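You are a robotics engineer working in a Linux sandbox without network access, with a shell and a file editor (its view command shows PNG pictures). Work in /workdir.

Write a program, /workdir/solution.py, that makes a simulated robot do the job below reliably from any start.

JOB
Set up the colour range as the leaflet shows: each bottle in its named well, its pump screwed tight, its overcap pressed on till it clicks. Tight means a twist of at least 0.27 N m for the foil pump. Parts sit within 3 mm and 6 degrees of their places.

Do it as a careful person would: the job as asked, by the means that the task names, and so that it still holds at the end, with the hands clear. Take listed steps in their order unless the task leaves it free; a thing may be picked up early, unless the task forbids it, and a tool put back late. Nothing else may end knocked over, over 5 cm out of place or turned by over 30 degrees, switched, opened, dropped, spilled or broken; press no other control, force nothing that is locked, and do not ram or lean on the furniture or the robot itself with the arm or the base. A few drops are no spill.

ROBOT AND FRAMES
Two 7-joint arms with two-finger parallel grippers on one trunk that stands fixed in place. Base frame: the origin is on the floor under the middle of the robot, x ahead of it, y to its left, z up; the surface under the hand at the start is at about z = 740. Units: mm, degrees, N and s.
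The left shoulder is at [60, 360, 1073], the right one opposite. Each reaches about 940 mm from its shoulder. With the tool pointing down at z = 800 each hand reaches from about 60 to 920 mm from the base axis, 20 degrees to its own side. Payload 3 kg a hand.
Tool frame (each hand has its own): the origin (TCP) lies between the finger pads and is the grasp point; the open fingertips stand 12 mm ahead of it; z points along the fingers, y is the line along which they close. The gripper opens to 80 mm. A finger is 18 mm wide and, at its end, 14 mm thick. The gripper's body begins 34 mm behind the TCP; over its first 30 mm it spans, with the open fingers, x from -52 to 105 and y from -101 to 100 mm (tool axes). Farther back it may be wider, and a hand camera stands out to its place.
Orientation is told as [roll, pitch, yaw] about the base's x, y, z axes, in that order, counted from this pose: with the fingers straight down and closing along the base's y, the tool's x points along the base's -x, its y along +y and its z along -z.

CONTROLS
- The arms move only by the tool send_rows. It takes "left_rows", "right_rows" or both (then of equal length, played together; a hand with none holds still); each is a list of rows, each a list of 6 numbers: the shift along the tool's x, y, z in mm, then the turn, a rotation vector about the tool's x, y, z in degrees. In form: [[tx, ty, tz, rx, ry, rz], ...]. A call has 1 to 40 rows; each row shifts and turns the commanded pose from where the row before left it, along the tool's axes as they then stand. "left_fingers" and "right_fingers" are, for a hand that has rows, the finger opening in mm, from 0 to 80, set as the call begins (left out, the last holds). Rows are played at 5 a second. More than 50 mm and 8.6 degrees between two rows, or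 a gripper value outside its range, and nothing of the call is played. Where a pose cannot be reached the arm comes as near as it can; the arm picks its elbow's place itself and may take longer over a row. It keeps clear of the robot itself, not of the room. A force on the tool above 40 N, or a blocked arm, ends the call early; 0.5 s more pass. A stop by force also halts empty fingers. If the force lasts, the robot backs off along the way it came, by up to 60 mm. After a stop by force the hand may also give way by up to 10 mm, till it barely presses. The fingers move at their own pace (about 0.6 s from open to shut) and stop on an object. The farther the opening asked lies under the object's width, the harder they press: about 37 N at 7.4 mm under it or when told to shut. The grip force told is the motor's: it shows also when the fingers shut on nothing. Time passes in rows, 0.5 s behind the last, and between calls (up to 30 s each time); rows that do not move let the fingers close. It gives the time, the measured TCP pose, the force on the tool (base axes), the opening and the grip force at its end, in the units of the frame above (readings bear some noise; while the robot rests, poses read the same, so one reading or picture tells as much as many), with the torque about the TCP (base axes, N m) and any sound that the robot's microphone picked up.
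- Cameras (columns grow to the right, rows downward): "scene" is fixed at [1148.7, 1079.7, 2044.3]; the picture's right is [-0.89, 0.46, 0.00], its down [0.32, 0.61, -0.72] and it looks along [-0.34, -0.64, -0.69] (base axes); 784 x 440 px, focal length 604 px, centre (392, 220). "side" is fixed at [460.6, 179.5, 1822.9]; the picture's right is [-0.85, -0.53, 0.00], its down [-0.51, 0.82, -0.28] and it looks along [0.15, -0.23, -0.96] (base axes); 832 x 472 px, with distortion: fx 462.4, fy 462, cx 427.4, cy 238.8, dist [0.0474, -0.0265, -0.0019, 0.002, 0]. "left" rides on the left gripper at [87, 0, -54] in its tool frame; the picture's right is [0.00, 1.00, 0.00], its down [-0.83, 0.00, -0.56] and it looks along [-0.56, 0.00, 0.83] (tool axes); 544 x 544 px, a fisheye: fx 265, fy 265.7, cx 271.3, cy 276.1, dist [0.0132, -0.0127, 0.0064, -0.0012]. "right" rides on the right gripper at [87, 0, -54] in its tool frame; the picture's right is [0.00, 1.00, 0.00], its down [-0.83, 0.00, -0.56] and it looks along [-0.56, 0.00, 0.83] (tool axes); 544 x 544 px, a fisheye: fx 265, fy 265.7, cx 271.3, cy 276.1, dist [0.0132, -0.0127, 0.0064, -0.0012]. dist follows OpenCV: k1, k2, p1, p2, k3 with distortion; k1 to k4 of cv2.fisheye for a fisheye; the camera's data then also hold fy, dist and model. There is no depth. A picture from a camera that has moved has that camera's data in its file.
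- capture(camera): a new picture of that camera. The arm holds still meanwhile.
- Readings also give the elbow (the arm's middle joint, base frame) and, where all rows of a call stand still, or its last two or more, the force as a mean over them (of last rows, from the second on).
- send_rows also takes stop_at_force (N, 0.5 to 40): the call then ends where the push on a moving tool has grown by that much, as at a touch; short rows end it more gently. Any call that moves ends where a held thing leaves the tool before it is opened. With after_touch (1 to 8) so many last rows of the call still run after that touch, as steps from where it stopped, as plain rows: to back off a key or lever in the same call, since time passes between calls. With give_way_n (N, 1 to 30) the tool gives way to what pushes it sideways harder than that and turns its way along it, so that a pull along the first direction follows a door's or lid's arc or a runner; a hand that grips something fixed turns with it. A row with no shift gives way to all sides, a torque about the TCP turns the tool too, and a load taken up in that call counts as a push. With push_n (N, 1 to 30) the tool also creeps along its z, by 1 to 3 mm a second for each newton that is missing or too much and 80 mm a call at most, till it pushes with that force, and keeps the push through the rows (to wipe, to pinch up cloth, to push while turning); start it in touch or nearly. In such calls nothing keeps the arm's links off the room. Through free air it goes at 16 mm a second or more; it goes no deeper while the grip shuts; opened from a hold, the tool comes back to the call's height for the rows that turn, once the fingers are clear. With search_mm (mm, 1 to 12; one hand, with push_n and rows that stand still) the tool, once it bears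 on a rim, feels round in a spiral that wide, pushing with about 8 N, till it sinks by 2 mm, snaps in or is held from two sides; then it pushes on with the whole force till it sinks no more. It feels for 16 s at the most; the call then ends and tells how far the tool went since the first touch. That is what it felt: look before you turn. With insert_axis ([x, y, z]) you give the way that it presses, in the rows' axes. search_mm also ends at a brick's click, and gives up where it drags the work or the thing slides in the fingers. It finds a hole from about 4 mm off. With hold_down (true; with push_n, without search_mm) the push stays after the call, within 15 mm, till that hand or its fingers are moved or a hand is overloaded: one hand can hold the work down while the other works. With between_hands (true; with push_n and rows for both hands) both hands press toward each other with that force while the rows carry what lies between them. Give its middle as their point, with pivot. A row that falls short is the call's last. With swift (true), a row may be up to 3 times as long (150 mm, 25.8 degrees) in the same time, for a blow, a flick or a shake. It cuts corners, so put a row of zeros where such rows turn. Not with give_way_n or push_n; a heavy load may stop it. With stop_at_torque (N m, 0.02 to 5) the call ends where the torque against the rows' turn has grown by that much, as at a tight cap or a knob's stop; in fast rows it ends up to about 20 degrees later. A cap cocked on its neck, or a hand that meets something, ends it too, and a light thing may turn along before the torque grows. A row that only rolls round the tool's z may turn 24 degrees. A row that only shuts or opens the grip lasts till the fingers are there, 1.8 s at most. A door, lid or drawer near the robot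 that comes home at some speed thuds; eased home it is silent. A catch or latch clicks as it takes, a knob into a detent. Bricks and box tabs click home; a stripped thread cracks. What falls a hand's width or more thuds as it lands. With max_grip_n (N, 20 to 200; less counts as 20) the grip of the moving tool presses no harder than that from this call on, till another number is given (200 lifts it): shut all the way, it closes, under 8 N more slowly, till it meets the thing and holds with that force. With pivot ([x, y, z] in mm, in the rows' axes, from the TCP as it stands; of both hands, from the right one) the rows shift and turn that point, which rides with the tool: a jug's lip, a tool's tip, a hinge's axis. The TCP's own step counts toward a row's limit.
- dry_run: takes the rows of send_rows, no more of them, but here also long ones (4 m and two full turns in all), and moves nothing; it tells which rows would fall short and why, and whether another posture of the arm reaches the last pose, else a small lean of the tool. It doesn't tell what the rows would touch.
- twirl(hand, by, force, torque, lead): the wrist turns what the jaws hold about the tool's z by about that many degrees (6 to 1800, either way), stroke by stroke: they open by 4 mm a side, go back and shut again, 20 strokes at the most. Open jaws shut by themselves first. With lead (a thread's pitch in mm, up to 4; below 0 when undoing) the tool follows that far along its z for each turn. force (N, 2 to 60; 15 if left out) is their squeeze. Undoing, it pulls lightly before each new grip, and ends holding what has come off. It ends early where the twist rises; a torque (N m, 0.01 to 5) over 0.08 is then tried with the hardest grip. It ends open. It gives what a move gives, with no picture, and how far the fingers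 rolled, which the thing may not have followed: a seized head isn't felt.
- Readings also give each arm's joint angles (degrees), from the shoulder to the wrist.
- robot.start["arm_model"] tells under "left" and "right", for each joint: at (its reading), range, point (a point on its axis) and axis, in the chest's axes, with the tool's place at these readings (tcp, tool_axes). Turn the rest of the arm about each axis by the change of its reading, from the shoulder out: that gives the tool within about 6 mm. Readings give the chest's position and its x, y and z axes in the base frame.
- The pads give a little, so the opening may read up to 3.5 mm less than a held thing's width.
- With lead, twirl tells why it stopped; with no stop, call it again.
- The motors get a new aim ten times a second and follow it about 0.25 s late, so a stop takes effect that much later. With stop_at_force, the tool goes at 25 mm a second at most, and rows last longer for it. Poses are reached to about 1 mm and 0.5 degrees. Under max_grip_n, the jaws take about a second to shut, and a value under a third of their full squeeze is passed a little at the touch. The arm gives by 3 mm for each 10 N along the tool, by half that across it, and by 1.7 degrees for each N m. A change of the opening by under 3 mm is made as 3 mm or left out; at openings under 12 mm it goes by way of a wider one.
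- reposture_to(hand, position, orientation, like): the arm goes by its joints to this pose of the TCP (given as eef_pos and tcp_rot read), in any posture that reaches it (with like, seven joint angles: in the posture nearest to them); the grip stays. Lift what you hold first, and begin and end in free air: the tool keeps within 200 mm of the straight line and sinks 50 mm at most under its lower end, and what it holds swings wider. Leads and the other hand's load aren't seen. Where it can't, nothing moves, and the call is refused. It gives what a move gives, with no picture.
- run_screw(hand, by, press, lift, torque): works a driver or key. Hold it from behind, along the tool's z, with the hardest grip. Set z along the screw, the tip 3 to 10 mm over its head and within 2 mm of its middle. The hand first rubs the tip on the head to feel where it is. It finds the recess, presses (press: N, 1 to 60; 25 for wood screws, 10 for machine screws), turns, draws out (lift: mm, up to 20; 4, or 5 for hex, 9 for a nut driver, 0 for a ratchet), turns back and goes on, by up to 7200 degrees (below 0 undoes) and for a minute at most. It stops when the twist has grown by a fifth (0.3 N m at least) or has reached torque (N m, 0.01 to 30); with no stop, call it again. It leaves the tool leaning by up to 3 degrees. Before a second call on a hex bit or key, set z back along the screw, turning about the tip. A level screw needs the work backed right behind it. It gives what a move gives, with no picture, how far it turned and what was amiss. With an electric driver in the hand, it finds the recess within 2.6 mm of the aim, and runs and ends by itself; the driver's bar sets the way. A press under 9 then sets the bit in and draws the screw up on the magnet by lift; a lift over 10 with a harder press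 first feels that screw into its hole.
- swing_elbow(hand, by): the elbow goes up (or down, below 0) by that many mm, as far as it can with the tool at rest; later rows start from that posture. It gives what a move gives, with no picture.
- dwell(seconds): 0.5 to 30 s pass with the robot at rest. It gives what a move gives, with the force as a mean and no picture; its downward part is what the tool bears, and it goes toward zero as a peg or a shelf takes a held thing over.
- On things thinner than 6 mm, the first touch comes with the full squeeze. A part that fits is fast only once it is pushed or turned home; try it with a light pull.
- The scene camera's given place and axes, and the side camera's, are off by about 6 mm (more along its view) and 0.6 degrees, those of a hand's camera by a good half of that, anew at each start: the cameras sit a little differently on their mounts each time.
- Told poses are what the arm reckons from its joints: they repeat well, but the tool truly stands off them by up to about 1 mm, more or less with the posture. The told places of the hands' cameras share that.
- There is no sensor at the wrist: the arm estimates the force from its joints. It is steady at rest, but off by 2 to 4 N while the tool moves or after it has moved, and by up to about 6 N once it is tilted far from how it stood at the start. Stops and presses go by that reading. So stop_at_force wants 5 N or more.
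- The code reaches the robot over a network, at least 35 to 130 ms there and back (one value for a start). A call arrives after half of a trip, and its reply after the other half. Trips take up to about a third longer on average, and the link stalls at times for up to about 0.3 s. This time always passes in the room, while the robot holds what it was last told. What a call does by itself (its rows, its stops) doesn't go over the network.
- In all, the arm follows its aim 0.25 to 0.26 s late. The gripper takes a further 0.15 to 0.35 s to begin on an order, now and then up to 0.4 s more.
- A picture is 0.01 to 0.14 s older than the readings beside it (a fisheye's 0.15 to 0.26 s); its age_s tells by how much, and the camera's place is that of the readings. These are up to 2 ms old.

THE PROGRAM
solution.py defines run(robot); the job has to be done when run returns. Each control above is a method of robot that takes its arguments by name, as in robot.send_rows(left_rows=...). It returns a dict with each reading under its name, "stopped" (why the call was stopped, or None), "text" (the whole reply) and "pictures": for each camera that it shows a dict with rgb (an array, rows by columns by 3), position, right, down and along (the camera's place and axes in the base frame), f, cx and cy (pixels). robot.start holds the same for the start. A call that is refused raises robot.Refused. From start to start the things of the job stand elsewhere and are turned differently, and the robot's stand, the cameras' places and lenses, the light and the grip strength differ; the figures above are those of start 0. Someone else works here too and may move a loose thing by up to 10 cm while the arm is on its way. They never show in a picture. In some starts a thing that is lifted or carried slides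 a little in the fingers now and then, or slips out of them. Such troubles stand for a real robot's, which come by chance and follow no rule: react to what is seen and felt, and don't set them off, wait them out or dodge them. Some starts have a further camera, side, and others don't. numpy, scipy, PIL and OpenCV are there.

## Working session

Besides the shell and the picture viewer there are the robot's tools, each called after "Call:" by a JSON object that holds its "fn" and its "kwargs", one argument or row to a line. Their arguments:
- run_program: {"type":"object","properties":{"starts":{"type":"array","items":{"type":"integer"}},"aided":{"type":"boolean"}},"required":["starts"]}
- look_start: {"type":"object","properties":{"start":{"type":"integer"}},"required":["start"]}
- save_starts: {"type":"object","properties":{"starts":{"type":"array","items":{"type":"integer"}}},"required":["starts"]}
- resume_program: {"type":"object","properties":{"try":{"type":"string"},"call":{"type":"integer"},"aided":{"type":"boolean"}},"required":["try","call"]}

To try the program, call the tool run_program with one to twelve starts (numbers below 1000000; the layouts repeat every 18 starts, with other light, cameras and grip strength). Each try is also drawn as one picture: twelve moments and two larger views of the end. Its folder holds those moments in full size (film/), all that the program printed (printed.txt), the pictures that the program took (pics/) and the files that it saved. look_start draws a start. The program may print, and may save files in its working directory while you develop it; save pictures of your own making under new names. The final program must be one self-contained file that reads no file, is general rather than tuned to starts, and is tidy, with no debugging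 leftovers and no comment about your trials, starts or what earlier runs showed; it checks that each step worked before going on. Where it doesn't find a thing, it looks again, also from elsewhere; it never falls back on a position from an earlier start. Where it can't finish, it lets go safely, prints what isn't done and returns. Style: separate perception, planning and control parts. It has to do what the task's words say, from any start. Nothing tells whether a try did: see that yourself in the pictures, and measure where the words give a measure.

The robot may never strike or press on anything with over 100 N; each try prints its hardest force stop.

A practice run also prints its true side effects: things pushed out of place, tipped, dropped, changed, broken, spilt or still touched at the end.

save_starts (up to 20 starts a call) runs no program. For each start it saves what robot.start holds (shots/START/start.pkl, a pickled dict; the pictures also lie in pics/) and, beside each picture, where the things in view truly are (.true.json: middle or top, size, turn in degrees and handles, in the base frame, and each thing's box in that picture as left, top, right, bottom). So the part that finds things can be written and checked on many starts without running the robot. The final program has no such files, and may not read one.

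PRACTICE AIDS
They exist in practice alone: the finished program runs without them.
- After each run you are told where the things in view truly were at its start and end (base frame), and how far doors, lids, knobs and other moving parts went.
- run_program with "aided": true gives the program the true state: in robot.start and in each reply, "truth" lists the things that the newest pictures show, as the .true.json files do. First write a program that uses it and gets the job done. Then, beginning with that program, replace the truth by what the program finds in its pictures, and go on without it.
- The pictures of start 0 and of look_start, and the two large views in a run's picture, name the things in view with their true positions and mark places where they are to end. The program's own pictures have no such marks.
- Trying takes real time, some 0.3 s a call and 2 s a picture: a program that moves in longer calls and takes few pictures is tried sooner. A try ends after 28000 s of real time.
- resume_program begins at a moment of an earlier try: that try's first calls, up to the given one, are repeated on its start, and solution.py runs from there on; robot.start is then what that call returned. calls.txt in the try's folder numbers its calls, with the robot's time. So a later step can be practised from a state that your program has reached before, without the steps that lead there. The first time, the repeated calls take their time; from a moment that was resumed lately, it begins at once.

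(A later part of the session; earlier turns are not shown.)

```bash
cd /workdir; cat src/a_model.py; cat src/b2b_contour.py
```

```text
"""Sets up the colour range: bottles into their wells, pumps screwed tight, overcaps clicked on.

The file has five parts: the model of the things, perception, planning, control and the job.
Lengths are in mm, angles in degrees unless a name says otherwise, forces in N.
"""
import copy
import itertools
import math
from collections import Counter
from dataclasses import dataclass, field, replace
from functools import cached_property
from typing import NamedTuple

import cv2
import numpy as np
from scipy import ndimage
from scipy.optimize import least_squares, linear_sum_assignment
from scipy.spatial.transform import Rotation, Slerp

# ======================================================================================
# Model: geometry, and the shapes of the things and of the hand
# ======================================================================================

UP = np.array([0.0, 0.0, 1.0])
SIDES = ("left", "right")


class Trouble(Exception):
    """A step went wrong in a way that a fresh look and another try may mend."""


class Gone(Trouble):
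    """A part is not where it should be."""

    def __init__(self, part):
        super().__init__(f"the {part} is not where it was")
        self.part = part


class Stuck(Exception):
    """There is no way to go on with this step."""


def unit(v):
    v = np.asarray(v, float)
    return v / (np.linalg.norm(v, axis=-1, keepdims=True) + 1e-12)


def dot(a, b):
    return (a * b).sum(-1)


def heading(angle):
    """Level unit vector(s) at that angle from the x axis."""
    a = np.radians(angle)
    return np.stack([np.cos(a), np.sin(a), np.zeros_like(a)], -1)


def bearing(v):
    return np.degrees(np.arctan2(v[..., 1], v[..., 0]))


def angle_between(a, b):
    return np.degrees(np.arccos(np.clip(dot(unit(a), unit(b)), -1, 1)))


def turn(axis, angle):
    """Rotation matrix (or matrices) about an axis."""
    return Rotation.from_rotvec(np.radians(angle)[..., None] * unit(axis)).as_matrix()


def frame(z, x):
    """Axes with that z, and with x as near to the given one as can be."""
    z = unit(z)
    x = unit(x - z * dot(x, z)[..., None])
    z = np.broadcast_to(z, x.shape)
    return np.stack([x, np.cross(z, x), z], -1)


def across(axis):
    """Some unit vector at a right angle to the axis: the most upward one, if it lies."""
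    axis = np.asarray(axis, float)
    other = np.where(np.abs(axis[..., 2:]) < 0.9, UP, [1.0, 0.0, 0.0])
    return unit(other - axis * dot(other, axis)[..., None])


def grid(*axes):
    """All combinations of the given values, one to a row."""
    return np.stack(np.meshgrid(*axes, indexing="ij"), -1).reshape(-1, len(axes)).astype(float)


class Pose(NamedTuple):
    """A place and axes; both may have a leading dimension, for many poses at once."""
    p: np.ndarray
    R: np.ndarray

    def at(self, index):
        return Pose(self.p[index], self.R[index])

    def shifted(self, by):
        return Pose(self.p + by, self.R)

    def raised(self, by):
        return self.shifted(np.asarray(by, float)[..., None] * UP)

    def outer(self, points):
        """From this frame into the base frame."""
        points = np.asarray(points, float)
        origin = self.p[:, None] if self.p.ndim == 2 and points.ndim == 2 else self.p
        return points @ np.swapaxes(self.R, -1, -2) + origin

    def inner(self, points):
        """From the base frame into this one."""
        return (points - self.p) @ self.R


class Shape(NamedTuple):
    """A turned part, as sections (from, to, radius at from, radius at to) along its axis."""
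    name: str
    sections: tuple

    @property
    def bottom(self):
        return self.sections[0][0]

    @property
    def top(self):
        return self.sections[-1][1]

    @property
    def radius(self):
        return self.widest[2]

    @property
    def widest(self):
        return max(self.sections, key=lambda section: section[2] + section[3])


BOTTLE = Shape("bottle", ((0, 95, 18.7, 18.7), (95, 106, 18.7, 11), (106, 125, 11.2, 11.2)))
PUMP = Shape("pump", ((-102, 0, 2, 2), (0, 21, 13.5, 13.5), (21, 30, 10, 10), (30, 44, 8, 8)))
CAP = Shape("overcap", ((0, 28, 11.5, 11.5),))
SHAPES = (BOTTLE, PUMP, CAP)

# The station's frame has its origin on the plinth's top, in the middle well; y runs along the wells.
WELL_NAMES = ("black", "white", "blue", "amber", "clear")
WELLS = np.array([[0.0, 64.0 * (2 - i), 0.0] for i in range(5)])
WELL_RADIUS, WELL_FLOOR, WELL_PLAY = 19.6, -17.0, 2.5
RACK_SLOTS = np.array([[-117.3, -196.5 - 50 * i, 90.0] for i in range(5)])
PLINTH_HEIGHT = 775.0


class Box(NamedTuple):
    x0: float
    x1: float
    y0: float
    y1: float
    top: float

    @property
    def corners(self):
        return np.array([[self.x0, self.y0, self.top], [self.x1, self.y0, self.top],
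                         [self.x1, self.y1, self.top], [self.x0, self.y1, self.top]])

    def holds(self, points, margin=0.0):
        x, y = points[..., 0], points[..., 1]
        return (x > self.x0 - margin) & (x < self.x1 + margin) & (y > self.y0 - margin) & (y < self.y1 + margin)


TABLE = Box(-225, 568, -652, 650, -35)
MAT = Box(-214, 105, -440, 440, -25)
PLINTH = Box(-50, 34.7, -165.7, 165.7, 0)
RACK = Box(-141, -94, -424, -168, 90)
RACK_FOOT = Box(-149, -86, -424, -168, -20)
WALLS = (Box(-900, 900, -900, -655, 900), Box(570, 900, -900, 900, 900))
LEAFLET_WIDTH, LEAFLET_HEIGHT, LEAFLET_LEAN, LEAFLET_LEDGE = 421.0, 301.0, 30.0, 5.5

# Heights of one part's foot over that of the part that bears it.
PUMP_SEATED, PUMP_TIGHT = 113.5, 109.0
CAP_RESTING, CAP_CLICKED = 21.0, 20.0
RIM_CATCH = 10.0    # how much higher a pump or an overcap stands when it is caught on the rim that it should go over
THREAD_LEAD, THREAD_TURN = 3.0, 540.0

# The hand, in the tool's frame.
CAMERA_AT = np.array([87.0, 0.0, -54.0])
CAMERA_DIP = 56.0
FINGER_AHEAD, FINGER_HALF = 11.5, 9.0
PAD_OUTLINE = np.array([(9, 1, 9.1), (9, 9.2, 9.1), (9, 9.2, -5), (-9, 8.6, -5.5), (-9, 1, -5.5)])    # y from its face
HAND_BLOCKS = (((-19, 19), (-102, 102), (-48, -34)), ((-31, 31), (-102, 102), (-115, -48)),
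               ((-53, -28), (-20, 20), (-85, -44)), ((75, 110), (-14, 14), (-85, -50)),
               ((28, 80), (-14, 14), (-105, -80)), ((-50, 88), (-62, 62), (-150, -115)),
               ((-44, 44), (-44, 44), (-180, -150)))


def finger_blocks(opening):
    """Each finger as a slim tip and two thicker stretches behind it."""
    half = opening / 2
    steps = ((FINGER_HALF, 15, (-2, FINGER_AHEAD)), (10, 20, (-12, -2)), (10.5, 26, (-34, -12)))
    return tuple(((-x, x), tuple(sorted((side * half, side * (half + thick)))), z)
                 for side in (1, -1) for x, thick, z in steps)


@dataclass(eq=False)
class Part:
    """A bottle, pump or overcap: where its foot is, and which way its axis points from there."""
    shape: Shape
    foot: np.ndarray
    axis: np.ndarray = field(default_factory=UP.copy)
    colour: str = ""
    tints: np.ndarray = None    # of a bottle: how unlike each colour it looks
    oriented: bool = False      # of an overcap: whether its foot is known to be the open end

    def __str__(self):
        return f"{self.colour} {self.shape.name}".strip()

    def point(self, along):
        return self.foot + np.asarray(along, float)[..., None] * self.axis

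    @property
    def middle(self):
        return self.point(self.shape.top / 2)

    @property
    def lying(self):
        return bool(abs(self.axis[2]) < 0.7)

    def rings(self, along, radius, count=12):
        """Points on circles round the axis: one circle for each place along it."""
        axes = frame(self.axis, across(self.axis))
        circle = heading(np.arange(count) * 360 / count) @ axes.T
        return self.point(along)[:, None] + np.asarray(radius, float)[:, None, None] * circle

    def hulls(self):
        """The corners of each section."""
        return [self.rings([a, b], [ra, rb]).reshape(-1, 3) for a, b, ra, rb in self.shape.sections]

    def distance(self, points):
        """How far the points are from the part's axis, as seen from above."""
        start, span = self.point(self.shape.bottom)[:2], (self.shape.top - self.shape.bottom) * self.axis[:2]
        share = np.clip((points[..., :2] - start) @ span / (span @ span + 1e-9), 0, 1)
        return np.linalg.norm(points[..., :2] - start - share[..., None] * span, axis=-1)

    def overlaps(self, other):
        core = self.point(np.linspace(5, self.shape.top - 5, 6))
        return other.distance(core).min() < 0.7 * (self.shape.radius + other.shape.radius)

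    def seen_from(self, pose):
        return replace(self, foot=pose.inner(self.foot), axis=self.axis @ pose.R)

    def carried_by(self, pose):
        return replace(self, foot=pose.outer(self.foot), axis=pose.R @ self.axis)

    def move_to(self, other):
        self.foot, self.axis = other.foot, other.axis

    def turned_round(self):
        return replace(self, foot=self.point(self.shape.top), axis=-self.axis)

    def raised(self, by):
        return replace(self, foot=self.foot + by * UP)


@dataclass(eq=False)
class Well:
    """One well of the plinth, and how far its work has come."""
    name: str
    floor: np.ndarray
    parts: list = field(default_factory=list)
    turned: float = 0.0     # how far its pump has been screwed down
    tight: bool = False
    clicked: bool = False

    def has(self, shape):
        return any(part.shape is shape for part in self.parts)

    @property
    def due(self):
        """The shape that is to be worked on next, or None."""
        return BOTTLE if not self.parts else PUMP if not self.tight else CAP if not self.clicked else None

    def seat(self, shape):
        """Where the next part, of that shape, comes to rest."""
        if shape is BOTTLE:
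            return Part(BOTTLE, self.floor)
        return Part(shape, self.parts[-1].point(PUMP_SEATED if shape is PUMP else CAP_RESTING))

    def lose(self):
        """Takes its top part off the books; tells the trouble that this is."""
        if len(self.parts) < 3:
            self.turned, self.tight = 0.0, False
        return Gone(self.parts.pop())

    def finished(self):
        """The three parts as they are to end."""
        heights = (0, PUMP_TIGHT, PUMP_TIGHT + CAP_CLICKED)
        return [Part(shape, self.floor + height * UP) for shape, height in zip(SHAPES, heights)]


class World:
    """What is known of the table: the station, the leaflet, the loose parts and the wells."""

    def __init__(self, station):
        self.station = station
        self.leaflet = None
        self.loose, self.carried = [], []
        self.searched = False   # whether there is nowhere left to look for what is missing
        self.wells = [Well(name, station.outer(at + WELL_FLOOR * UP)) for name, at in zip(WELL_NAMES, WELLS)]

    @property
    def parts(self):
        return self.loose + [part for well in self.wells for part in well.parts]

    def all_loose(self, shape):
        return [part for part in self.loose if part.shape is shape]

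    def missing(self, shape):
        return len(self.wells) - sum(part.shape is shape for part in self.parts + self.carried)

    def free_slots(self):
        """The holes of the rack in which no pump is known to hang."""
        return [slot for slot in self.station.outer(RACK_SLOTS)
                if all(np.linalg.norm(pump.foot - slot) > 20 for pump in self.all_loose(PUMP))]

    def waiting_for(self, shape):
        """The wells in which a part of that shape is the next to go."""
        return [well for well in self.wells if well.due is shape and not well.has(shape)]

    def perches(self, shape):
        """Where a part of that shape can be other than on the ground: in the rack, in a seat, or caught just over one."""
        seats = [well.seat(shape) for well in self.waiting_for(shape)]
        seats = [seat for seat in seats if not any(map(seat.overlaps, self.all_loose(shape)))]
        return seats + [seat.raised(RIM_CATCH) for seat in seats if shape is not BOTTLE] + \
            [Part(PUMP, slot) for slot in self.free_slots() if shape is PUMP]

    def add(self, part):
        """Books a part that was found. A pump or an overcap that has fallen into its seat stays there."""
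        for well in self.waiting_for(part.shape):
            if part.shape is not BOTTLE and np.linalg.norm(part.foot - well.seat(part.shape).foot) < RIM_CATCH / 2:
                return well.parts.append(well.seat(part.shape))
        self.loose.append(part)

    def forget(self, part):
        """Takes a loose part off the books; tells the trouble that this is."""
        self.loose.remove(part)
        return Gone(part)

    def ground(self, points):
        """The height of the table, mat or plinth under each point."""
        local = self.station.inner(points)
        top = np.where(PLINTH.holds(local), PLINTH.top, np.where(MAT.holds(local), MAT.top, TABLE.top))
        return self.station.p[2] + top

    def under_leaflet(self, points):
        stand = Box(0, 200, -LEAFLET_WIDTH / 2, LEAFLET_WIDTH / 2, 0)
        return np.zeros(len(points), bool) if self.leaflet is None else stand.holds(self.leaflet.inner(points))

    def leaflet_hulls(self):
        """The leaflet on its stand, as steps; till it is found, all the room that it may take."""
        if self.leaflet is None:
            return [self.station.outer(Box(110 + 0.55 * up, 570, -450, 380, TABLE.top + up + 27).corners)
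                    for up in range(0, 270, 27)]
        slope = math.tan(math.radians(LEAFLET_LEAN))
        top = LEAFLET_HEIGHT * math.cos(math.radians(LEAFLET_LEAN)) + 2
        half = LEAFLET_WIDTH / 2 + 3
        return [self.leaflet.outer(Box(slope * up - 4, 200, -half, half, up + top / 20).corners)
                for up in np.arange(20) * top / 20]

    def fixed_hulls(self):
        """What stands fixed; and, while a bottle is still to be found, all the room in which it may stand."""
        boxes = [PLINTH, RACK, RACK_FOOT, *WALLS]
        if self.missing(BOTTLE) and not self.searched:
            boxes.append(TABLE._replace(top=MAT.top + BOTTLE.top))
        return [self.station.outer(box.corners) for box in boxes] + self.leaflet_hulls()


# The exact profile of each shape, as corners (place along the axis, radius). The bent end of a pump's tube is left out.
PROFILES = {
    BOTTLE: np.array([(0, 0), (0, 14.5), (0.9, 16.7), (2.4, 17.8), (4.5, 18.2), (95, 18.2), (99, 17.6), (102, 16),
                      (104.5, 13.6), (106, 10.8), (125, 10.8), (125, 8.8), (124, 8.8)]),
    PUMP: np.array([(-55, 1.9), (0, 1.9), (0, 13.3), (20, 13.3), (20, 9.7), (29.5, 9.7), (29.5, 7.7),
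                    (44.5, 7.7), (44.5, 0)]),
    CAP: np.array([(1, 10.3), (0, 10.3), (0, 11.4), (28, 11.4), (28, 0)])}


def hides(part, points, eye):
    """Whether the part's body lies between each point and the eye."""
    sight = points[:, None] + unit(eye - points)[:, None] * np.geomspace(1.5, 250, 34)[:, None] - part.foot
    along = sight @ part.axis
    profile = PROFILES[part.shape][{BOTTLE: slice(1, -2), PUMP: slice(-1), CAP: slice(2, -1)}[part.shape]]
    radius = np.interp(along, *profile.T, left=0, right=0)
    return (np.linalg.norm(sight - along[..., None] * part.axis, axis=-1) < radius - 0.3).any(1)


def contour(part, eye, spacing):
    """The edges that the part shows to the eye: points, the short step along the edge at each, and weights."""
    profile = PROFILES[part.shape]
    axes = frame(part.axis, eye - part.foot + 1e-3 * across(part.axis))
    distance, _, height = (eye - part.foot) @ axes
    spans = np.diff(profile, axis=0)
    normals = unit(spans[:, ::-1] * [-1, 1])    # along the axis, and away from it

    def facing(face, along, radius, cosine):
        return normals[face, 0] * (height - along) + normals[face, 1] * (distance * cosine - radius)

    def place(along, radius, angle):
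        return np.stack([radius * np.cos(angle), radius * np.sin(angle), along + 0 * angle], -1)

    pieces = []
    for face, span in enumerate(spans):
        along, radius = profile[face]
        if face:
            count = math.ceil(math.tau * radius / spacing)
            angle = (np.arange(count) + 0.5) * math.tau / count
            fronts = sum(facing(f, along, radius, np.cos(angle)) > 0 for f in (face - 1, face))
            crease = 0.5 * (normals[face - 1] @ normals[face] < 0.3)
            weight = np.choose(fronts, [crease * (part.shape is CAP), 1.0, crease])
            pieces.append((place(along, radius, angle), place(0, math.tau * radius / count, angle + math.pi / 2), weight))
        cosine = -facing(face, along, radius, 0) / (normals[face, 1] * distance + 1e-9)
        if abs(cosine) < 1:
            count = math.ceil(np.linalg.norm(span) / spacing)
            along, radius = (profile[face] + span * (np.arange(count)[:, None] + 0.5) / count).T
            for angle in np.outer([1, -1], np.full(count, math.acos(cosine))):
                pieces.append((place(along, radius, angle), place(*span / count, angle), np.ones(count)))
    points, steps, weights = (np.concatenate(piece) for piece in zip(*pieces))
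    points, steps = points @ axes.T + part.foot, steps @ axes.T
    shown = (weights > 0) & ((part.shape is CAP) | ~hides(part, points, eye))
    return points[shown], steps[shown], weights[shown]


class Tracing:
    """A part's contour in some views, to score small moves of it. Other parts hide it, and so does a floor."""

    def __init__(self, part, views, others=(), floor=-np.inf):
        self.part, self.traces = part, []
        for view in views:
            distance = np.linalg.norm(part.middle - view.pose.p)
            if distance > 470:
                continue
            points, steps, weights = contour(part, view.pose.p, max(1.5, distance / 90))
            pixels = view.project(points)
            shown = view.sees(pixels) & (points[:, 2] > floor)
            for other in [*others, *view.loads]:
                if other is not part and angle_between(other.middle - view.pose.p, part.middle - view.pose.p) < 40:
                    shown &= ~hides(other, points, view.pose.p)
            weights = weights * np.linalg.norm(view.project(points + steps) - pixels, axis=1) * min(1, 200 / distance)
            if shown.sum() > 10:
                self.traces.append((view, points[shown], unit(steps[shown]), weights[shown]))
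        self.weights = np.concatenate([[30.0]] + [trace[3] for trace in self.traces])

    def _supports(self, moves, blur):
        supports = [view.support(moves.outer(points), tangents @ np.swapaxes(moves.R, 1, 2), blur)[0]
                    for view, points, tangents, _ in self.traces]
        return np.concatenate([np.zeros((len(moves.p), 1))] + supports, 1).clip(-0.15)

    def score(self, moves, blur):
        """How well the views bear the contour out after each of the rigid moves, from about 0 to 1."""
        return self._supports(moves, blur) @ self.weights / self.weights.sum()

    def _weaker(self, chosen):
        """The mean support along the weaker part of the chosen edges."""
        support = self._supports(Pose(np.zeros((1, 3)), np.eye(3)[None]), MEDIUM)[0]
        support, weights = support[np.r_[True, chosen]], self.weights[np.r_[True, chosen]]
        weights[0] *= max(0.5, np.mean(np.r_[True, chosen]))
        order = np.argsort(support)
        weaker = order[np.cumsum(weights[order]) - weights[order] < 0.7 * weights.sum()]
        return np.average(support[weaker], weights=weights[weaker])

    @cached_property
    def certainty(self):
        """How well the views bear out a part that is known, from about 0 to 1; a stray edge or two cannot fake it."""
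        return self._weaker(np.ones(len(self.weights) - 1, bool))

    @cached_property
    def proof(self):
        """The same for a part that is sought: its sides and its ends both have to show."""
        tangents = np.vstack([np.zeros((0, 3))] + [trace[2] for trace in self.traces])
        sides = np.abs(tangents @ self.part.axis) > 0.9
        return math.sqrt(max(self._weaker(sides), 0) * max(self._weaker(~sides), 0))


def distinct(tracings):
    """The tracings, the best proved first, without those that overlap a better one."""
    kept = []
    for tracing in sorted(tracings, key=lambda tracing: -tracing.proof):
        if not any(tracing.part.overlaps(other.part) for other in kept):
            kept.append(tracing)
    return kept


def moves_about(pivot, shifts, axis, angles):
    R = turn(axis, angles)
    return Pose(pivot + shifts - R @ pivot, R)


def refit(part, views, reach, others=(), floor=-np.inf):
    """The part's tracing once it is shifted at its own height, and swung if it lies, to where the views show it."""
    others = [other for other in others if other is not part]
    swing = min(16, reach * (3 if part.shape is CAP else 1)) * part.lying
    for blur, spans, count in ((SOFT, [reach, reach, swing], 9 if reach > 3 else 5), (MEDIUM, [1.2, 1.2, swing / 4], 5)):
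        tracing = Tracing(part, views, others, floor)

        def moves(x):
            return moves_about(part.middle, x * [1, 1, 0], UP, x[:, 2])

        best, _ = climb(lambda x: tracing.score(moves(x), blur), [0, 0, 0], spans, 2, count)
        part = part.carried_by(moves(best[None]).at(0))
    return Tracing(part, views, others, floor)


def refit_freely(part, views, others):
    """The part's tracing once it is shifted and tilted in any way, as it may be if it leans on something."""
    others = [other for other in others if other is not part]
    for blur, shift, tilt in ((SOFT, 4.0, 8.0), (MEDIUM, 1.2, 2.5)):
        tracing, sideways = Tracing(part, views, others), frame(part.axis, across(part.axis)).T[:2]

        def moves(x):
            return moves_about(part.middle, x[:, :3], x[:, 3:] @ sideways, np.linalg.norm(x[:, 3:], axis=1))

        best, _ = climb(lambda x: tracing.score(moves(x), blur), np.zeros(5), [shift] * 3 + [tilt] * 2, 4, 3)
        part = part.carried_by(moves(best[None]).at(0))
    return Tracing(part, views, others)


def refit_stack(well, views, others, floor):
    """How far what stands in a well is to be shifted, as the views show it; and then the certainty of its top part."""
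    tracings = [Tracing(part, views, others, floor) for part in well.parts]
    shares = np.array([tracing.weights.sum() for tracing in tracings])

    def score(shifts, blur):
        moves = moves_about(well.floor, shifts, UP, np.zeros(len(shifts)))
        astray = np.linalg.norm(well.parts[0].foot + shifts - well.floor, axis=1) - WELL_PLAY
        return shares @ [tracing.score(moves, blur) for tracing in tracings] / shares.sum() - \
            0.005 * dot(shifts, shifts) - np.maximum(astray, 0)

    shift, _ = climb(lambda shifts: score(shifts, SOFT), [0, 0, 0], [3.5, 3.5, 0], 1, 9)
    shift, _ = climb(lambda shifts: score(shifts, MEDIUM), shift, [1, 1, 0], 3)
    top = well.parts[-1]
    rest = [other for other in others if other is not top]
    return shift, Tracing(replace(top, foot=top.foot + shift), views, rest, floor).certainty


def refit_held(held, views):
    """A held part, slid and swung between the fingers to where the views show it; and the certainty gained by that.

    It is taken to slide downward rather than sideways.
    """
    closing = np.array([0.0, 1.0, 0.0])
    down = unit(-views[-1].tool.R[2] * [1, 0, 1])
    views = [view.from_tool() for view in views]
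    before = Tracing(held, views).certainty

    def moves(x):
        return moves_about(np.zeros(3), x[:, :2] @ [down, np.cross(closing, down)], closing, x[:, 2])

    for blur, spans, count in ((SOFT, [13, 9, 16], 19), (MEDIUM, [1.5, 1, 1.5], 5)):
        tracing = Tracing(held, views)
        best, _ = climb(lambda x: tracing.score(moves(x), blur) - np.abs(x) @ [0.003, 0.025, 0.006], [0, 0, 0], spans, 2, count)
        held = held.carried_by(moves(best[None]).at(0))
    return held, Tracing(held, views).certainty - before
```

```bash
cd /workdir; cat src/c1_plan.py; cat src/c2_grips.py
```

```text
# ======================================================================================
# Planning: the arm's kinematics, clearances, and the choice of grips, viewpoints and routes
# ======================================================================================

class Chain:
    """Kinematics of one arm, for many postures at once. Joint angles are in radians."""
    EASY = np.radians([5.0, -5.0, 0.0, 125.0, 0.0, 60.0, -45.0])
    MARGIN = math.radians(8)
    LEAST_BEND = math.radians(34)

    def __init__(self, start, side):
        model = start["arm_model"][side]
        chest = Pose(np.array(start["chest position"], float), np.array(start["chest axes"], float).T)
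        self.zero = np.radians(model["at"])
        self.low, self.high = np.radians(model["range"]).T + [[self.MARGIN], [-self.MARGIN]]
        self.low[3] = max(self.low[3], self.LEAST_BEND)
        self.points = chest.outer(model["point"])
        self.axes = unit(np.array(model["axis"]) @ chest.R.T)
        self.skews = np.cross(np.eye(3), self.axes[:, None])
        self.tool = Pose(chest.outer(model["tcp"]),
                         Rotation.from_matrix(chest.R @ np.array(model["tool_axes"]).T).as_matrix())
        self.roll = np.sign(self.axes[6] @ self.tool.R[:, 2]) * np.radians(np.eye(7)[6])    # of one degree, clockwise

    def room(self, q):
        """How many degrees the tool can still roll counterclockwise, and how many clockwise."""
        return np.sort((np.array([self.low[6], self.high[6]]) - q[6]) / self.roll[6]) * [-1, 1]

    def forward(self, q):
        """The tool's poses, and a point on each joint's axis with that axis."""
        R, shift = np.tile(np.eye(3), (len(q), 1, 1)), np.zeros((len(q), 3))
        points, axes = np.empty((len(q), 7, 3)), np.empty((len(q), 7, 3))
        for i, skew in enumerate(self.skews):
            points[:, i], axes[:, i] = R @ self.points[i] + shift, R @ self.axes[i]
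            angle = (q[:, i] - self.zero[i])[:, None, None]
            R = R @ (np.eye(3) + np.sin(angle) * skew + (1 - np.cos(angle)) * (skew @ skew))
            shift = points[:, i] - R @ self.points[i]
        return Pose(R @ self.tool.p + shift, R @ self.tool.R), points, axes

    def solve(self, poses, seed=None):
        """Joint angles for the poses, near the seed if there is one, and which poses are reached."""
        q = np.array(np.broadcast_to(self.EASY if seed is None else seed, (len(poses.p), 7)))
        if seed is None:
            q = self._descend(poses, q, 16, free=True)[0]
        q, miss = self._descend(poses, q, 16, free=False)
        return q, miss < 1.0

    def _descend(self, poses, q, steps, free):
        """Damped least squares. Left free, the last joint wraps round and the elbow seeks its ease."""
        lever = 300.0
        middle = (self.low[6] + self.high[6]) / 2
        for _ in range(steps):
            tool, points, axes = self.forward(q)
            twist = Rotation.from_matrix(poses.R @ tool.R.transpose(0, 2, 1)).as_rotvec()
            error = np.concatenate([(poses.p - tool.p) / lever, twist], 1)
            miss = np.linalg.norm(error, axis=1) * lever
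            if miss.max() < 0.05:
                break
            columns = np.concatenate([np.cross(axes, tool.p[:, None] - points) / lever, axes], 2)
            jacobian = columns.transpose(0, 2, 1)
            ease = (self.EASY - q) * [0, 0, 0.2, 0, 0.03, 0, 0] * free
            rest = error[..., None] - jacobian @ ease[..., None]
            step = (columns @ np.linalg.solve(jacobian @ columns + 1e-3 * np.eye(6), rest))[..., 0] + ease
            q = q + step * np.minimum(1, 0.5 / (np.abs(step).max(1, keepdims=True) + 1e-9))
            if free:
                q[:, 6] = (q[:, 6] - middle + math.pi) % math.tau + middle - math.pi
                q[:, :6] = np.clip(q[:, :6], self.low[:6], self.high[:6])
            else:
                q = np.clip(q, self.low, self.high)
        return q, miss

    def strain(self, q):
        """How awkward each posture is: near a joint's stop, or with the wrist almost straight."""
        room = np.degrees(np.minimum(q - self.low, self.high - q))
        degrees = np.degrees(q)
        return ((np.clip(25 - room, 0, None) / 10) ** 2).sum(1) + \
            (np.clip(np.abs(degrees[:, 2]) - 35, 0, None) / 20) ** 2 + \
            (np.clip(np.abs(degrees[:, 4]) - 80, 0, None) / 20) ** 2 + \
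            (np.clip(np.abs(degrees[:, 5] - 85) - 62, 0, None) / 8) ** 2

    def limb_points(self, q):
        """Points along the middle of the forearm and the wrist."""
        points = self.forward(q)[1]
        share = np.linspace(0, 1, 8)[:, None]
        return np.concatenate([points[:, 3:4] * (1 - share) + points[:, 5:6] * share, points[:, 6:7]], 1)


class Margin(NamedTuple):
    beside: float
    above: float
    above_ground: float


TIGHT, NEAR, WIDE = Margin(2, 1, 1), Margin(6, 3, 1), Margin(14, 5, 1)
RESTING, ROOMY, LIMB = Margin(32, 20, 1), Margin(32, 28, 45), Margin(70, 62, 62)
CARRYING = Margin(16, 16, 18)   # so low that a part that slips out does not fall far
TRAVEL = Margin(32, 25, 165)    # high enough to pass over a bottle wherever it may have been put


class Relief:
    """Height maps of everything on the table, each grown by a margin."""
    CELL, CORNER, SIZE = 2.0, np.array([-200.0, -1000.0]), (1000, 800)

    def __init__(self, world, parts):
        self.station, self.table = world.station, world.station.p[2] + TABLE.top
        self.mat = world.station.outer(MAT.corners)
        hulls = world.fixed_hulls() + [hull for part in parts for hull in part.hulls()]
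        self.hulls = sorted(hulls, key=lambda hull: hull[:, 2].max())
        self.maps = {}

    def _draw(self, margin):
        heights = np.full(self.SIZE, self.table + margin.above_ground, np.float32)
        layers = [(self.mat, margin.above_ground)] + [(hull, margin.above) for hull in self.hulls]
        for hull, above in sorted(layers, key=lambda layer: layer[0][:, 2].max() + layer[1]):
            grown = (hull[:, None] + margin.beside * heading(np.arange(0, 360, 22.5))).reshape(-1, 3)
            cells = np.round((grown[:, :2] - self.CORNER) / self.CELL).astype(np.int32)
            cv2.fillConvexPoly(heights, cv2.convexHull(cells), float(hull[:, 2].max() + above))
        return heights

    def gap(self, points, margin):
        """How high each set of points stands over the relief; below 0 it is in the way."""
        if margin not in self.maps:
            self.maps[margin] = self._draw(margin)
        cells = np.rint((points[..., :2] - self.CORNER) / self.CELL).astype(np.intp)
        heights = self.maps[margin][np.clip(cells[..., 1], 0, self.SIZE[0] - 1),
                                    np.clip(cells[..., 0], 0, self.SIZE[1] - 1)]
        return (points[..., 2] - heights).min(-1)


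def hand_points(opening, load=None):
    """Points all over the hand and what it holds, in the tool's frame."""
    clouds = []
    for block in finger_blocks(opening) + HAND_BLOCKS:
        spacing = 13 if block[2][1] > -100 else 26
        points = grid(*(np.linspace(a, b, math.ceil((b - a) / spacing) + 1) for a, b in block))
        low, high = np.array(block).T
        clouds.append(points[((points == low) | (points == high)).any(1)])
    if load is not None:
        for a, b, *radii in load.shape.sections:
            along = np.linspace(a, b, math.ceil((b - a) / 20) + 1)
            clouds.append(load.rings(along, np.full(len(along), max(radii)), 8).reshape(-1, 3))
    return np.concatenate(clouds)


class Stop(NamedTuple):
    """A pose for one hand, the posture that reaches it, and how much speaks against it."""
    side: str
    pose: Pose
    q: np.ndarray
    cost: float


class Wish(NamedTuple):
    """A point to look at, and where the camera should be as seen from it."""
    target: np.ndarray
    azimuth: float
    elevation: float
    distance: float


class Planner:
    """Chooses poses that an arm reaches, and that the hand can come down to and leave upward."""
    PARK = {"left": (330.0, 470.0, 1190.0), "right": (330.0, -430.0, 1190.0)}
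    # How bad it is for a part to slip out: by its height over the table, and by its place from the brink to the leaflet.
    HARM_BY_FALL, HARM_BY_X = ((29, 45, 220), (50, 220, 400)), ((-400, -135, -50, 50), (500, 0, 0, 60))

    def __init__(self, start):
        self.chains = {side: Chain(start, side) for side in SIDES}

    def rate(self, side, poses, relief, opening, rise=0.0):
        """The cost of each pose (infinite where it cannot be had) and its posture."""
        chain = self.chains[side]
        cost, q = np.full(len(poses.p), np.inf), np.zeros((len(poses.p), 7))
        points = poses.outer(hand_points(opening))
        free = np.flatnonzero(relief.gap(points, TIGHT) >= 0)
        if not len(free):
            return cost, q
        poses, points = poses.at(free), points[free]
        q[free], reached = chain.solve(poses)
        lift = np.maximum(np.broadcast_to(rise, cost.shape)[free], -relief.gap(points, TRAVEL))
        raised, reached_above = chain.solve(poses.raised(lift), q[free])
        clear = relief.gap(chain.limb_points(q[free]), LIMB) >= 0
        crowding = 6.0 * (relief.gap(points, NEAR) < 0) + 1.5 * (relief.gap(points, WIDE) < 0)
        strain = np.maximum(chain.strain(q[free]), chain.strain(raised))
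        cost[free] = np.where(reached & reached_above & clear, crowding + strain, np.inf)
        return cost, q

    def best(self, side, poses, relief, opening, now, extra=0.0, rise=0.0):
        """The best of the poses, or None; those near the posture that the arm has now are preferred."""
        cost, q = self.rate(side, poses, relief, opening, rise)
        cost = cost + extra + 0.5 * np.abs(q - now).max(1)
        index = int(cost.argmin())
        return Stop(side, poses.at(index), q[index], cost[index]) if np.isfinite(cost[index]) else None

    def parking(self, side):
        pose = Pose(np.array([self.PARK[side]]), frame(-UP, heading([180.0])))
        return Stop(side, pose.at(0), self.chains[side].solve(pose)[0][0], 0.0)

    def upright(self, side, place, relief, opening, now):
        """The best upright pose at the place, or None."""
        poses = Pose(np.tile(place, (24, 1)), frame(-UP, heading(np.arange(24) * 15.0)))
        return self.best(side, poses, relief, opening, now)

    def wound_back(self, stop):
        """The same stop, with the wrist rolled counterclockwise as far as it goes."""
        chain = self.chains[stop.side]
        back = chain.room(stop.q)[0] - 10
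        return stop._replace(pose=Pose(stop.pose.p, stop.pose.R @ turn(UP, -back)), q=stop.q - back * chain.roll)

    def elbow_up(self, side, pose, now):
        """If the elbow has strayed far to one side, the posture in which it is up again at the same pose."""
        seed = np.r_[now[0] + now[2], now[1], 0.0, now[3:]]
        (q,), (reached,) = self.chains[side].solve(Pose(pose.p[None], pose.R[None]), seed)
        return q if reached and abs(now[2]) - abs(q[2]) > math.radians(30) else None

    def swing(self, side, pose, now, pivot, relief, opening):
        """How far the hand can swing each way round an upright axis through the pivot."""
        chain, angles = self.chains[side], np.arange(-110.0, 111.0, 5.0)
        poses = Pose(pivot + turn(UP, angles) @ (pose.p - pivot), turn(UP, angles) @ pose.R)
        q, reached = chain.solve(poses, now + np.outer(angles * pose.R[2, 2], chain.roll))
        free = reached & (np.abs(q - now)[:, :6].max(1) < 0.45) & (relief.gap(chain.limb_points(q), LIMB) >= 0) & \
            (relief.gap(poses.outer(hand_points(opening)), NEAR) >= 0)
        return (min(-5.0, angles[~free & (angles < 0)].max(initial=-115) + 5),
                max(5.0, angles[~free & (angles > 0)].min(initial=115) - 5))

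    def viewpoint(self, side, relief, blinds, wish, now, load, opening):
        """A pose for the hand's camera as near to the wished one as can be, with none of the blinds in sight."""
        swing, climb, stretch, aim = grid((0, -25, 25, -50, 50, -90, 90, -135, 135, 180), (0, -12, 14, 28),
                                          (1, 1.25, 1.55, 2), (8, -10, 26)).T
        out, steep = heading(wish.azimuth + swing), np.minimum(wish.elevation + climb, 86)
        rays = np.cos(np.radians(steep))[:, None] * out + np.sin(np.radians(steep))[:, None] * UP
        eyes = wish.target + (wish.distance * stretch)[:, None] * rays
        R = frame(-UP, out) @ turn([0, 1, 0], steep - CAMERA_DIP - aim)
        poses = Pose(eyes - R @ CAMERA_AT, R)
        sight = wish.target + rays[:, None] * np.arange(25.0, 300.0, 6.0)[:, None]
        extra = np.abs(swing) / 20 + np.abs(climb) / 12 + 4 * (stretch - 1) + np.abs(aim - 8) / 30 + \
            4.0 * (blinds.gap(sight, NEAR) < 0) + 3.0 * (blinds.gap(sight, WIDE) < 0)
        extra[relief.gap(poses.outer(hand_points(opening, load)), ROOMY) < 0] = np.inf
        wanted = np.argsort(extra)[:200]
        return self.best(side, poses.at(wanted), relief, opening, now, extra[wanted])

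    def low_routes(self, start, q, stop, relief, body):
        """Ways on which a load stays close over the ground, round things and off the table's edge: the best first."""
        chain, steps = self.chains[stop.side], np.arange(61)
        joints = np.linspace(q, stop.q, len(steps))
        swept = chain.forward(joints)[0]
        straight = Pose(np.linspace(start.p, stop.pose.p, len(steps)), np.array([start.R, *swept.R[1:-1], stop.pose.R]))
        points, limbs = straight.outer(body), chain.limb_points(joints) + (straight.p - swept.p)[:, None]
        lanes = 5.0 * np.arange(-32, 33)[:, None] * unit(np.cross(UP, stop.pose.p - start.p))
        lifts = -np.array([np.minimum(relief.gap(points + lane, CARRYING), relief.gap(limbs + lane, LIMB)) for lane in lanes])
        bends = np.array([np.interp(steps, [0, 12, 30, 48, 60], row) for row in np.eye(5)[1:4]])
        chosen = grid(*[np.arange(-32, 33, 4)] * 3) @ bends
        places = straight.p + (lanes[33] * chosen[..., None]) + lifts[np.rint(chosen).astype(int) + 32, steps, None] * UP
        places[..., 2] = ndimage.grey_closing(ndimage.maximum_filter1d(places[..., 2], 3), (1, 9))
        falls = places[..., 2] - straight.p[:, 2] + points[..., 2].min(1) - relief.table
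        harm = np.interp(falls, *self.HARM_BY_FALL) + np.interp(relief.station.inner(places)[..., 0], *self.HARM_BY_X)
        costs = dot(np.linalg.norm(np.diff(places, axis=1), axis=-1), harm[:, 1:])
        for index in np.argsort(costs)[[0, 10, 40, 150]]:
            path = Pose(places[index], straight.R)
            postures, reached = chain.solve(path, joints)
            if reached.all() and relief.gap(chain.limb_points(postures), LIMB).min() > -12:
                yield path

    def routes(self, start, q, stop, relief, body):
        """Ways from above the start to above the stop, clear of everything: the direct one first."""
        chain = self.chains[stop.side]
        ends = Pose(np.array([start.p, stop.pose.p]), np.array([start.R, stop.pose.R]))
        ends = ends.raised(np.maximum(0, -relief.gap(ends.outer(body), TRAVEL)))
        (first, last), _ = chain.solve(ends, np.array([q, stop.q]))
        halfway = (first + last) / 2
        drawn_in = np.r_[halfway[0], Chain.EASY[1:6], halfway[6]]
        for postures in ((first, last), (first, drawn_in, last)):
            legs = [np.linspace(a, b, math.ceil(np.degrees(np.abs(b - a)).max() / 2.5) + 2)
                    for a, b in itertools.pairwise(postures)]
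            joints = np.concatenate(legs)
            path = chain.forward(joints)[0]
            share = np.linspace(0, 1, len(joints))[:, None]
            path = path.shifted((ends.p[0] - path.p[0]) * (1 - share) + (ends.p[1] - path.p[-1]) * share)
            path.R[[0, -1]] = ends.R
            lack = np.maximum(-relief.gap(path.outer(body), TRAVEL), -relief.gap(chain.limb_points(joints), LIMB))
            lack = ndimage.maximum_filter1d(np.maximum(lack, 0), 3)
            lift = np.minimum(np.maximum.accumulate(lack), np.maximum.accumulate(lack[::-1])[::-1])
            path = path.raised(lift)
            if lift.max() < 250 and chain.solve(path, joints)[1].all():
                yield path


class Fit(NamedTuple):
    """How the fingers take a shape."""
    height: float       # of the tool over its foot, in an untilted grip
    lowest: float       # how near to its foot they may come
    width: float
    opening: float
    squeezes: tuple     # gently first, so that the part finds its place between them


FITS = {BOTTLE: Fit(118.0, 106.5, 22.4, 42.0, (20.0, 200.0)), PUMP: Fit(18.0, 4.5, 27.0, 41.0, (20.0, 200.0)),
        CAP: Fit(16.0, 4.5, 23.0, 37.0, (20.0,))}
BY_BODY = FITS[BOTTLE]._replace(width=36.4, opening=54.0, squeezes=(20.0,))
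BY_ENDS = FITS[CAP]._replace(width=CAP.top)
SPINS = np.arange(0.0, 360.0, 15.0)


class Grip(NamedTuple):
    """A way to hold a part: where it then is in the tool's frame, how the fingers take it, and what speaks against it."""
    held: Part
    fit: Fit
    cost: float


def grip_across(shape, tilt, along, fit, cost):
    """A grip across the axis, so far from the foot. Untilted, the hand comes from the top; tilted, it spares the ground."""
    sine, cosine = math.sin(math.radians(tilt)), math.cos(math.radians(tilt))
    ahead = max(0.0, FINGER_AHEAD * abs(sine) + FINGER_HALF * abs(cosine) + 2.5 - shape.radius) * (abs(tilt) >= 45)
    axis = np.array([sine, 0.0, -cosine])
    foot = ahead * np.array([np.sign(tilt) * cosine, 0.0, abs(sine)]) - along * axis
    return Grip(Part(shape, foot, axis), fit, cost + abs(tilt) / 60)


def usual_grip(shape, tilt):
    """A grip in which the part can be put together with the others."""
    fit, slant = FITS[shape], math.radians(abs(tilt))
    along = fit.lowest + FINGER_AHEAD * abs(math.cos(slant)) + FINGER_HALF * math.sin(slant) if tilt else fit.height
    return grip_across(shape, tilt, along if abs(tilt) <= 90 else shape.top - along, fit, 2.0 * (shape is PUMP and tilt != 0))


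def both_ways(*tilts):
    return [sign * tilt for tilt in tilts for sign in (1, -1)]


def grips_for(shape):
    """The usual grips, and those that only serve to get a part out of an awkward place."""
    grips = [usual_grip(shape, tilt) for tilt in [0] + both_ways(15, 30, 45, 52, 60, 68, 75, 90)]
    if shape is BOTTLE:
        grips += [grip_across(BOTTLE, tilt, 30.0, BY_BODY, 3.0) for tilt in both_ways(90, 105, 120)]
    if shape is CAP:
        grips += [usual_grip(CAP, tilt) for tilt in both_ways(105, 120, 135)]
        grips += [grip_across(CAP, tilt, along, FITS[CAP], 3.0) for tilt in both_ways(75, 105) for along in (7.0, 21.0)]
        grips += [Grip(Part(CAP, np.array([aside, -sign * CAP.top / 2, 6.5]), np.array([0.0, sign, 0.0])), BY_ENDS,
                       4.0 + abs(aside) / 3) for sign in (1, -1) for aside in (0.0, 5.0, -5.0)]
    return grips


def holding(helds, part):
    """The tool's poses in which each of the held parts coincides with the part: a full turn round its axis."""
    axes, feet = np.array([held.axis for held in helds]), np.array([held.foot for held in helds])
    R = frame(part.axis, across(part.axis)) @ turn(UP, SPINS) @ np.swapaxes(frame(axes, across(axes)), 1, 2)[:, None]
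    return Pose((part.foot - (R @ feet[:, None, :, None])[..., 0]).reshape(-1, 3), R.reshape(-1, 3, 3))


def aligned(pose, held, part):
    """The pose nearest to the given one in which the held part coincides with the part."""
    axis = pose.R @ held.axis
    R = turn(np.cross(axis, part.axis), angle_between(axis, part.axis)) @ pose.R
    return Pose(part.foot - R @ held.foot, R)


class Transfer(NamedTuple):
    """One hand takes a part in a grip and brings it to a goal."""
    part: Part
    goal: Part
    grip: Grip
    pick: Stop
    cost: float


def cheapest(choices):
    return min(filter(None, choices), key=lambda choice: choice.cost, default=None)


class Handling:
    """Plans how parts get from where they are to where they belong, if need be by way of a free spot on the mat."""
    SPOTS = grid(np.arange(-175, 70, 30), np.arange(-110, 380, 30), [0])

    def __init__(self, planner, world):
        self.planner, self.world = planner, world

    def _rate(self, side, grips, part, relief):
        """Poses, costs and postures, by grip and by spin, for having the part where it is."""
        poses = holding([grip.held for grip in grips], part)
        openings = np.repeat([grip.fit.opening for grip in grips], len(SPINS))
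        cost, q = np.full(len(poses.p), np.inf), np.zeros((len(poses.p), 7))
        rise = -relief.gap(np.vstack(part.hulls()), TRAVEL)
        for opening in set(openings):
            level = np.flatnonzero((openings == opening) & (np.abs(poses.R[:, 2, 1]) < 0.05))
            if len(level):
                cost[level], q[level] = self.planner.rate(side, poses.at(level), relief, opening, rise)
        return poses, cost.reshape(len(grips), -1), q.reshape(len(grips), -1, 7)

    def _grip_costs(self, side, part, relief):
        return self._rate(side, grips_for(part.shape), part, relief)[1].min(1)

    def pick_cost(self, part, relief):
        own = [grip.cost for grip in grips_for(part.shape)]
        return min((self._grip_costs(side, part, relief) + own).min() for side in SIDES)

    def transfer(self, part, goals, at_part, at_goal, penalties=itertools.repeat(0.0)):
        """The cheapest way for one hand to bring the part to one of the goals, or None."""
        choices = []
        for side in SIDES:
            grips = grips_for(part.shape)
            grips = list(itertools.compress(grips, np.isfinite(self._grip_costs(side, part, at_part))))
            if not grips:
                continue
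            own = np.array([grip.cost for grip in grips])
            poses, picks, q_pick = self._rate(side, grips, part, at_part)
            for goal, penalty in zip(goals, penalties):
                _, puts, q_put = self._rate(side, grips, goal, at_goal)
                cost = (picks + own[:, None])[:, :, None] + puts[:, None] + \
                    0.5 * np.abs(q_pick[:, :, None] - q_put[:, None]).max(-1)
                i, j, k = np.unravel_index(cost.argmin(), cost.shape)
                if np.isfinite(cost[i, j, k]):
                    pick = Stop(side, poses.at(i * len(SPINS) + j), q_pick[i, j], picks[i, j])
                    choices.append(Transfer(part, goal, grips[i], pick, cost[i, j, k] + penalty))
        return cheapest(choices)

    def put(self, side, held, goal, relief, now):
        """The best stop at which a hand has what it holds at the goal, or None."""
        poses, cost, q = self._rate(side, [Grip(held, FITS[held.shape], 0.0)], goal, relief)
        cost = cost[0] + 0.5 * np.abs(q[0] - now).max(1)
        index = int(cost.argmin())
        return Stop(side, poses.at(index), q[0, index], cost[index]) if np.isfinite(cost[index]) else None

    def free_spots(self, part, shun):
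        """A few spots of the mat, as far from the other parts and from each other as can be."""
        local = self.SPOTS[~PLINTH.holds(self.SPOTS, 55) & ~RACK.holds(self.SPOTS, 100)]
        spots = self.world.station.outer(local)
        room = np.minimum(130, 0.6 * part.distance(spots) + 30)
        free = np.ones(len(spots), bool)
        for other in self.world.parts + [well.finished()[0] for well in self.world.wells]:
            if other is not part:
                room = np.minimum(room, other.distance(spots) + 45 * (other.lying or other.shape is CAP))
                free &= other.distance(spots) > (170 if other in shun else other.shape.radius + 28)
        chosen = []
        for spot in spots[free][np.argsort((0.05 * np.abs(local[:, 1]) - room)[free], kind="stable")]:
            if len(chosen) < 6 and all(np.linalg.norm(spot - other) > 75 for other in chosen):
                chosen.append(spot)
        return chosen

    def rests(self, part, relief, shun=()):
        """Ways for the part to rest on the mat, clear of everything, or in the rack."""
        ways = [(False, 0)] * (part.shape is not PUMP and part.oriented)
        ways += [(True, angle) for angle in range(0, 360, 45)] * (part.shape is not BOTTLE or part.lying)
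        rests = []
        for spot, (lying, angle) in itertools.product(self.free_spots(part, shun), ways):
            rest = at_rest(self.world, part.shape, lying, [*spot[:2], angle])
            core = rest.point(np.linspace(rest.shape.bottom, rest.shape.top, 12)) + 2 * UP
            if relief.gap(core, RESTING) >= 0 and MAT.holds(self.world.station.inner(core), -15).all():
                rests.append(rest)
        return rests + [Part(PUMP, slot) for slot in self.world.free_slots() if part.shape is PUMP]

    def refuge(self, side, held, pose, now, relief):
        """The rest, upright if it can be, at which a hand best sets down what it holds."""
        rests = self.rests(held.carried_by(pose), relief)
        rests += [Part(CAP, rest.point(CAP.top), -UP) for rest in rests if rest.shape is CAP and not rest.lying]
        stops = [(self.put(side, held, rest, relief, now), rest) for rest in rests]
        costs = [(stop.cost + 8.0 * (1 - rest.axis[2]), index) for index, (stop, rest) in enumerate(stops) if stop]
        if not costs:
            raise Trouble(f"there is no free spot for the {held}")
        return stops[min(costs)[1]][1]

    def detour(self, part, goal, now, later, at_goal, shun=()):
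        """The first leg of a way to the goal by a free spot, with the cost of both legs; or None."""
        own = np.array([grip.cost for grip in grips_for(part.shape)])
        ends = {side: self._grip_costs(side, goal, at_goal) + own for side in SIDES}
        rests = self.rests(part, now, shun)
        onward = [min(40.0, *((self._grip_costs(side, rest, later) + ends[side]).min() for side in SIDES)) + 2.0 * rest.lying
                  for rest in rests]
        return self.transfer(part, rests, now, now, onward)
```

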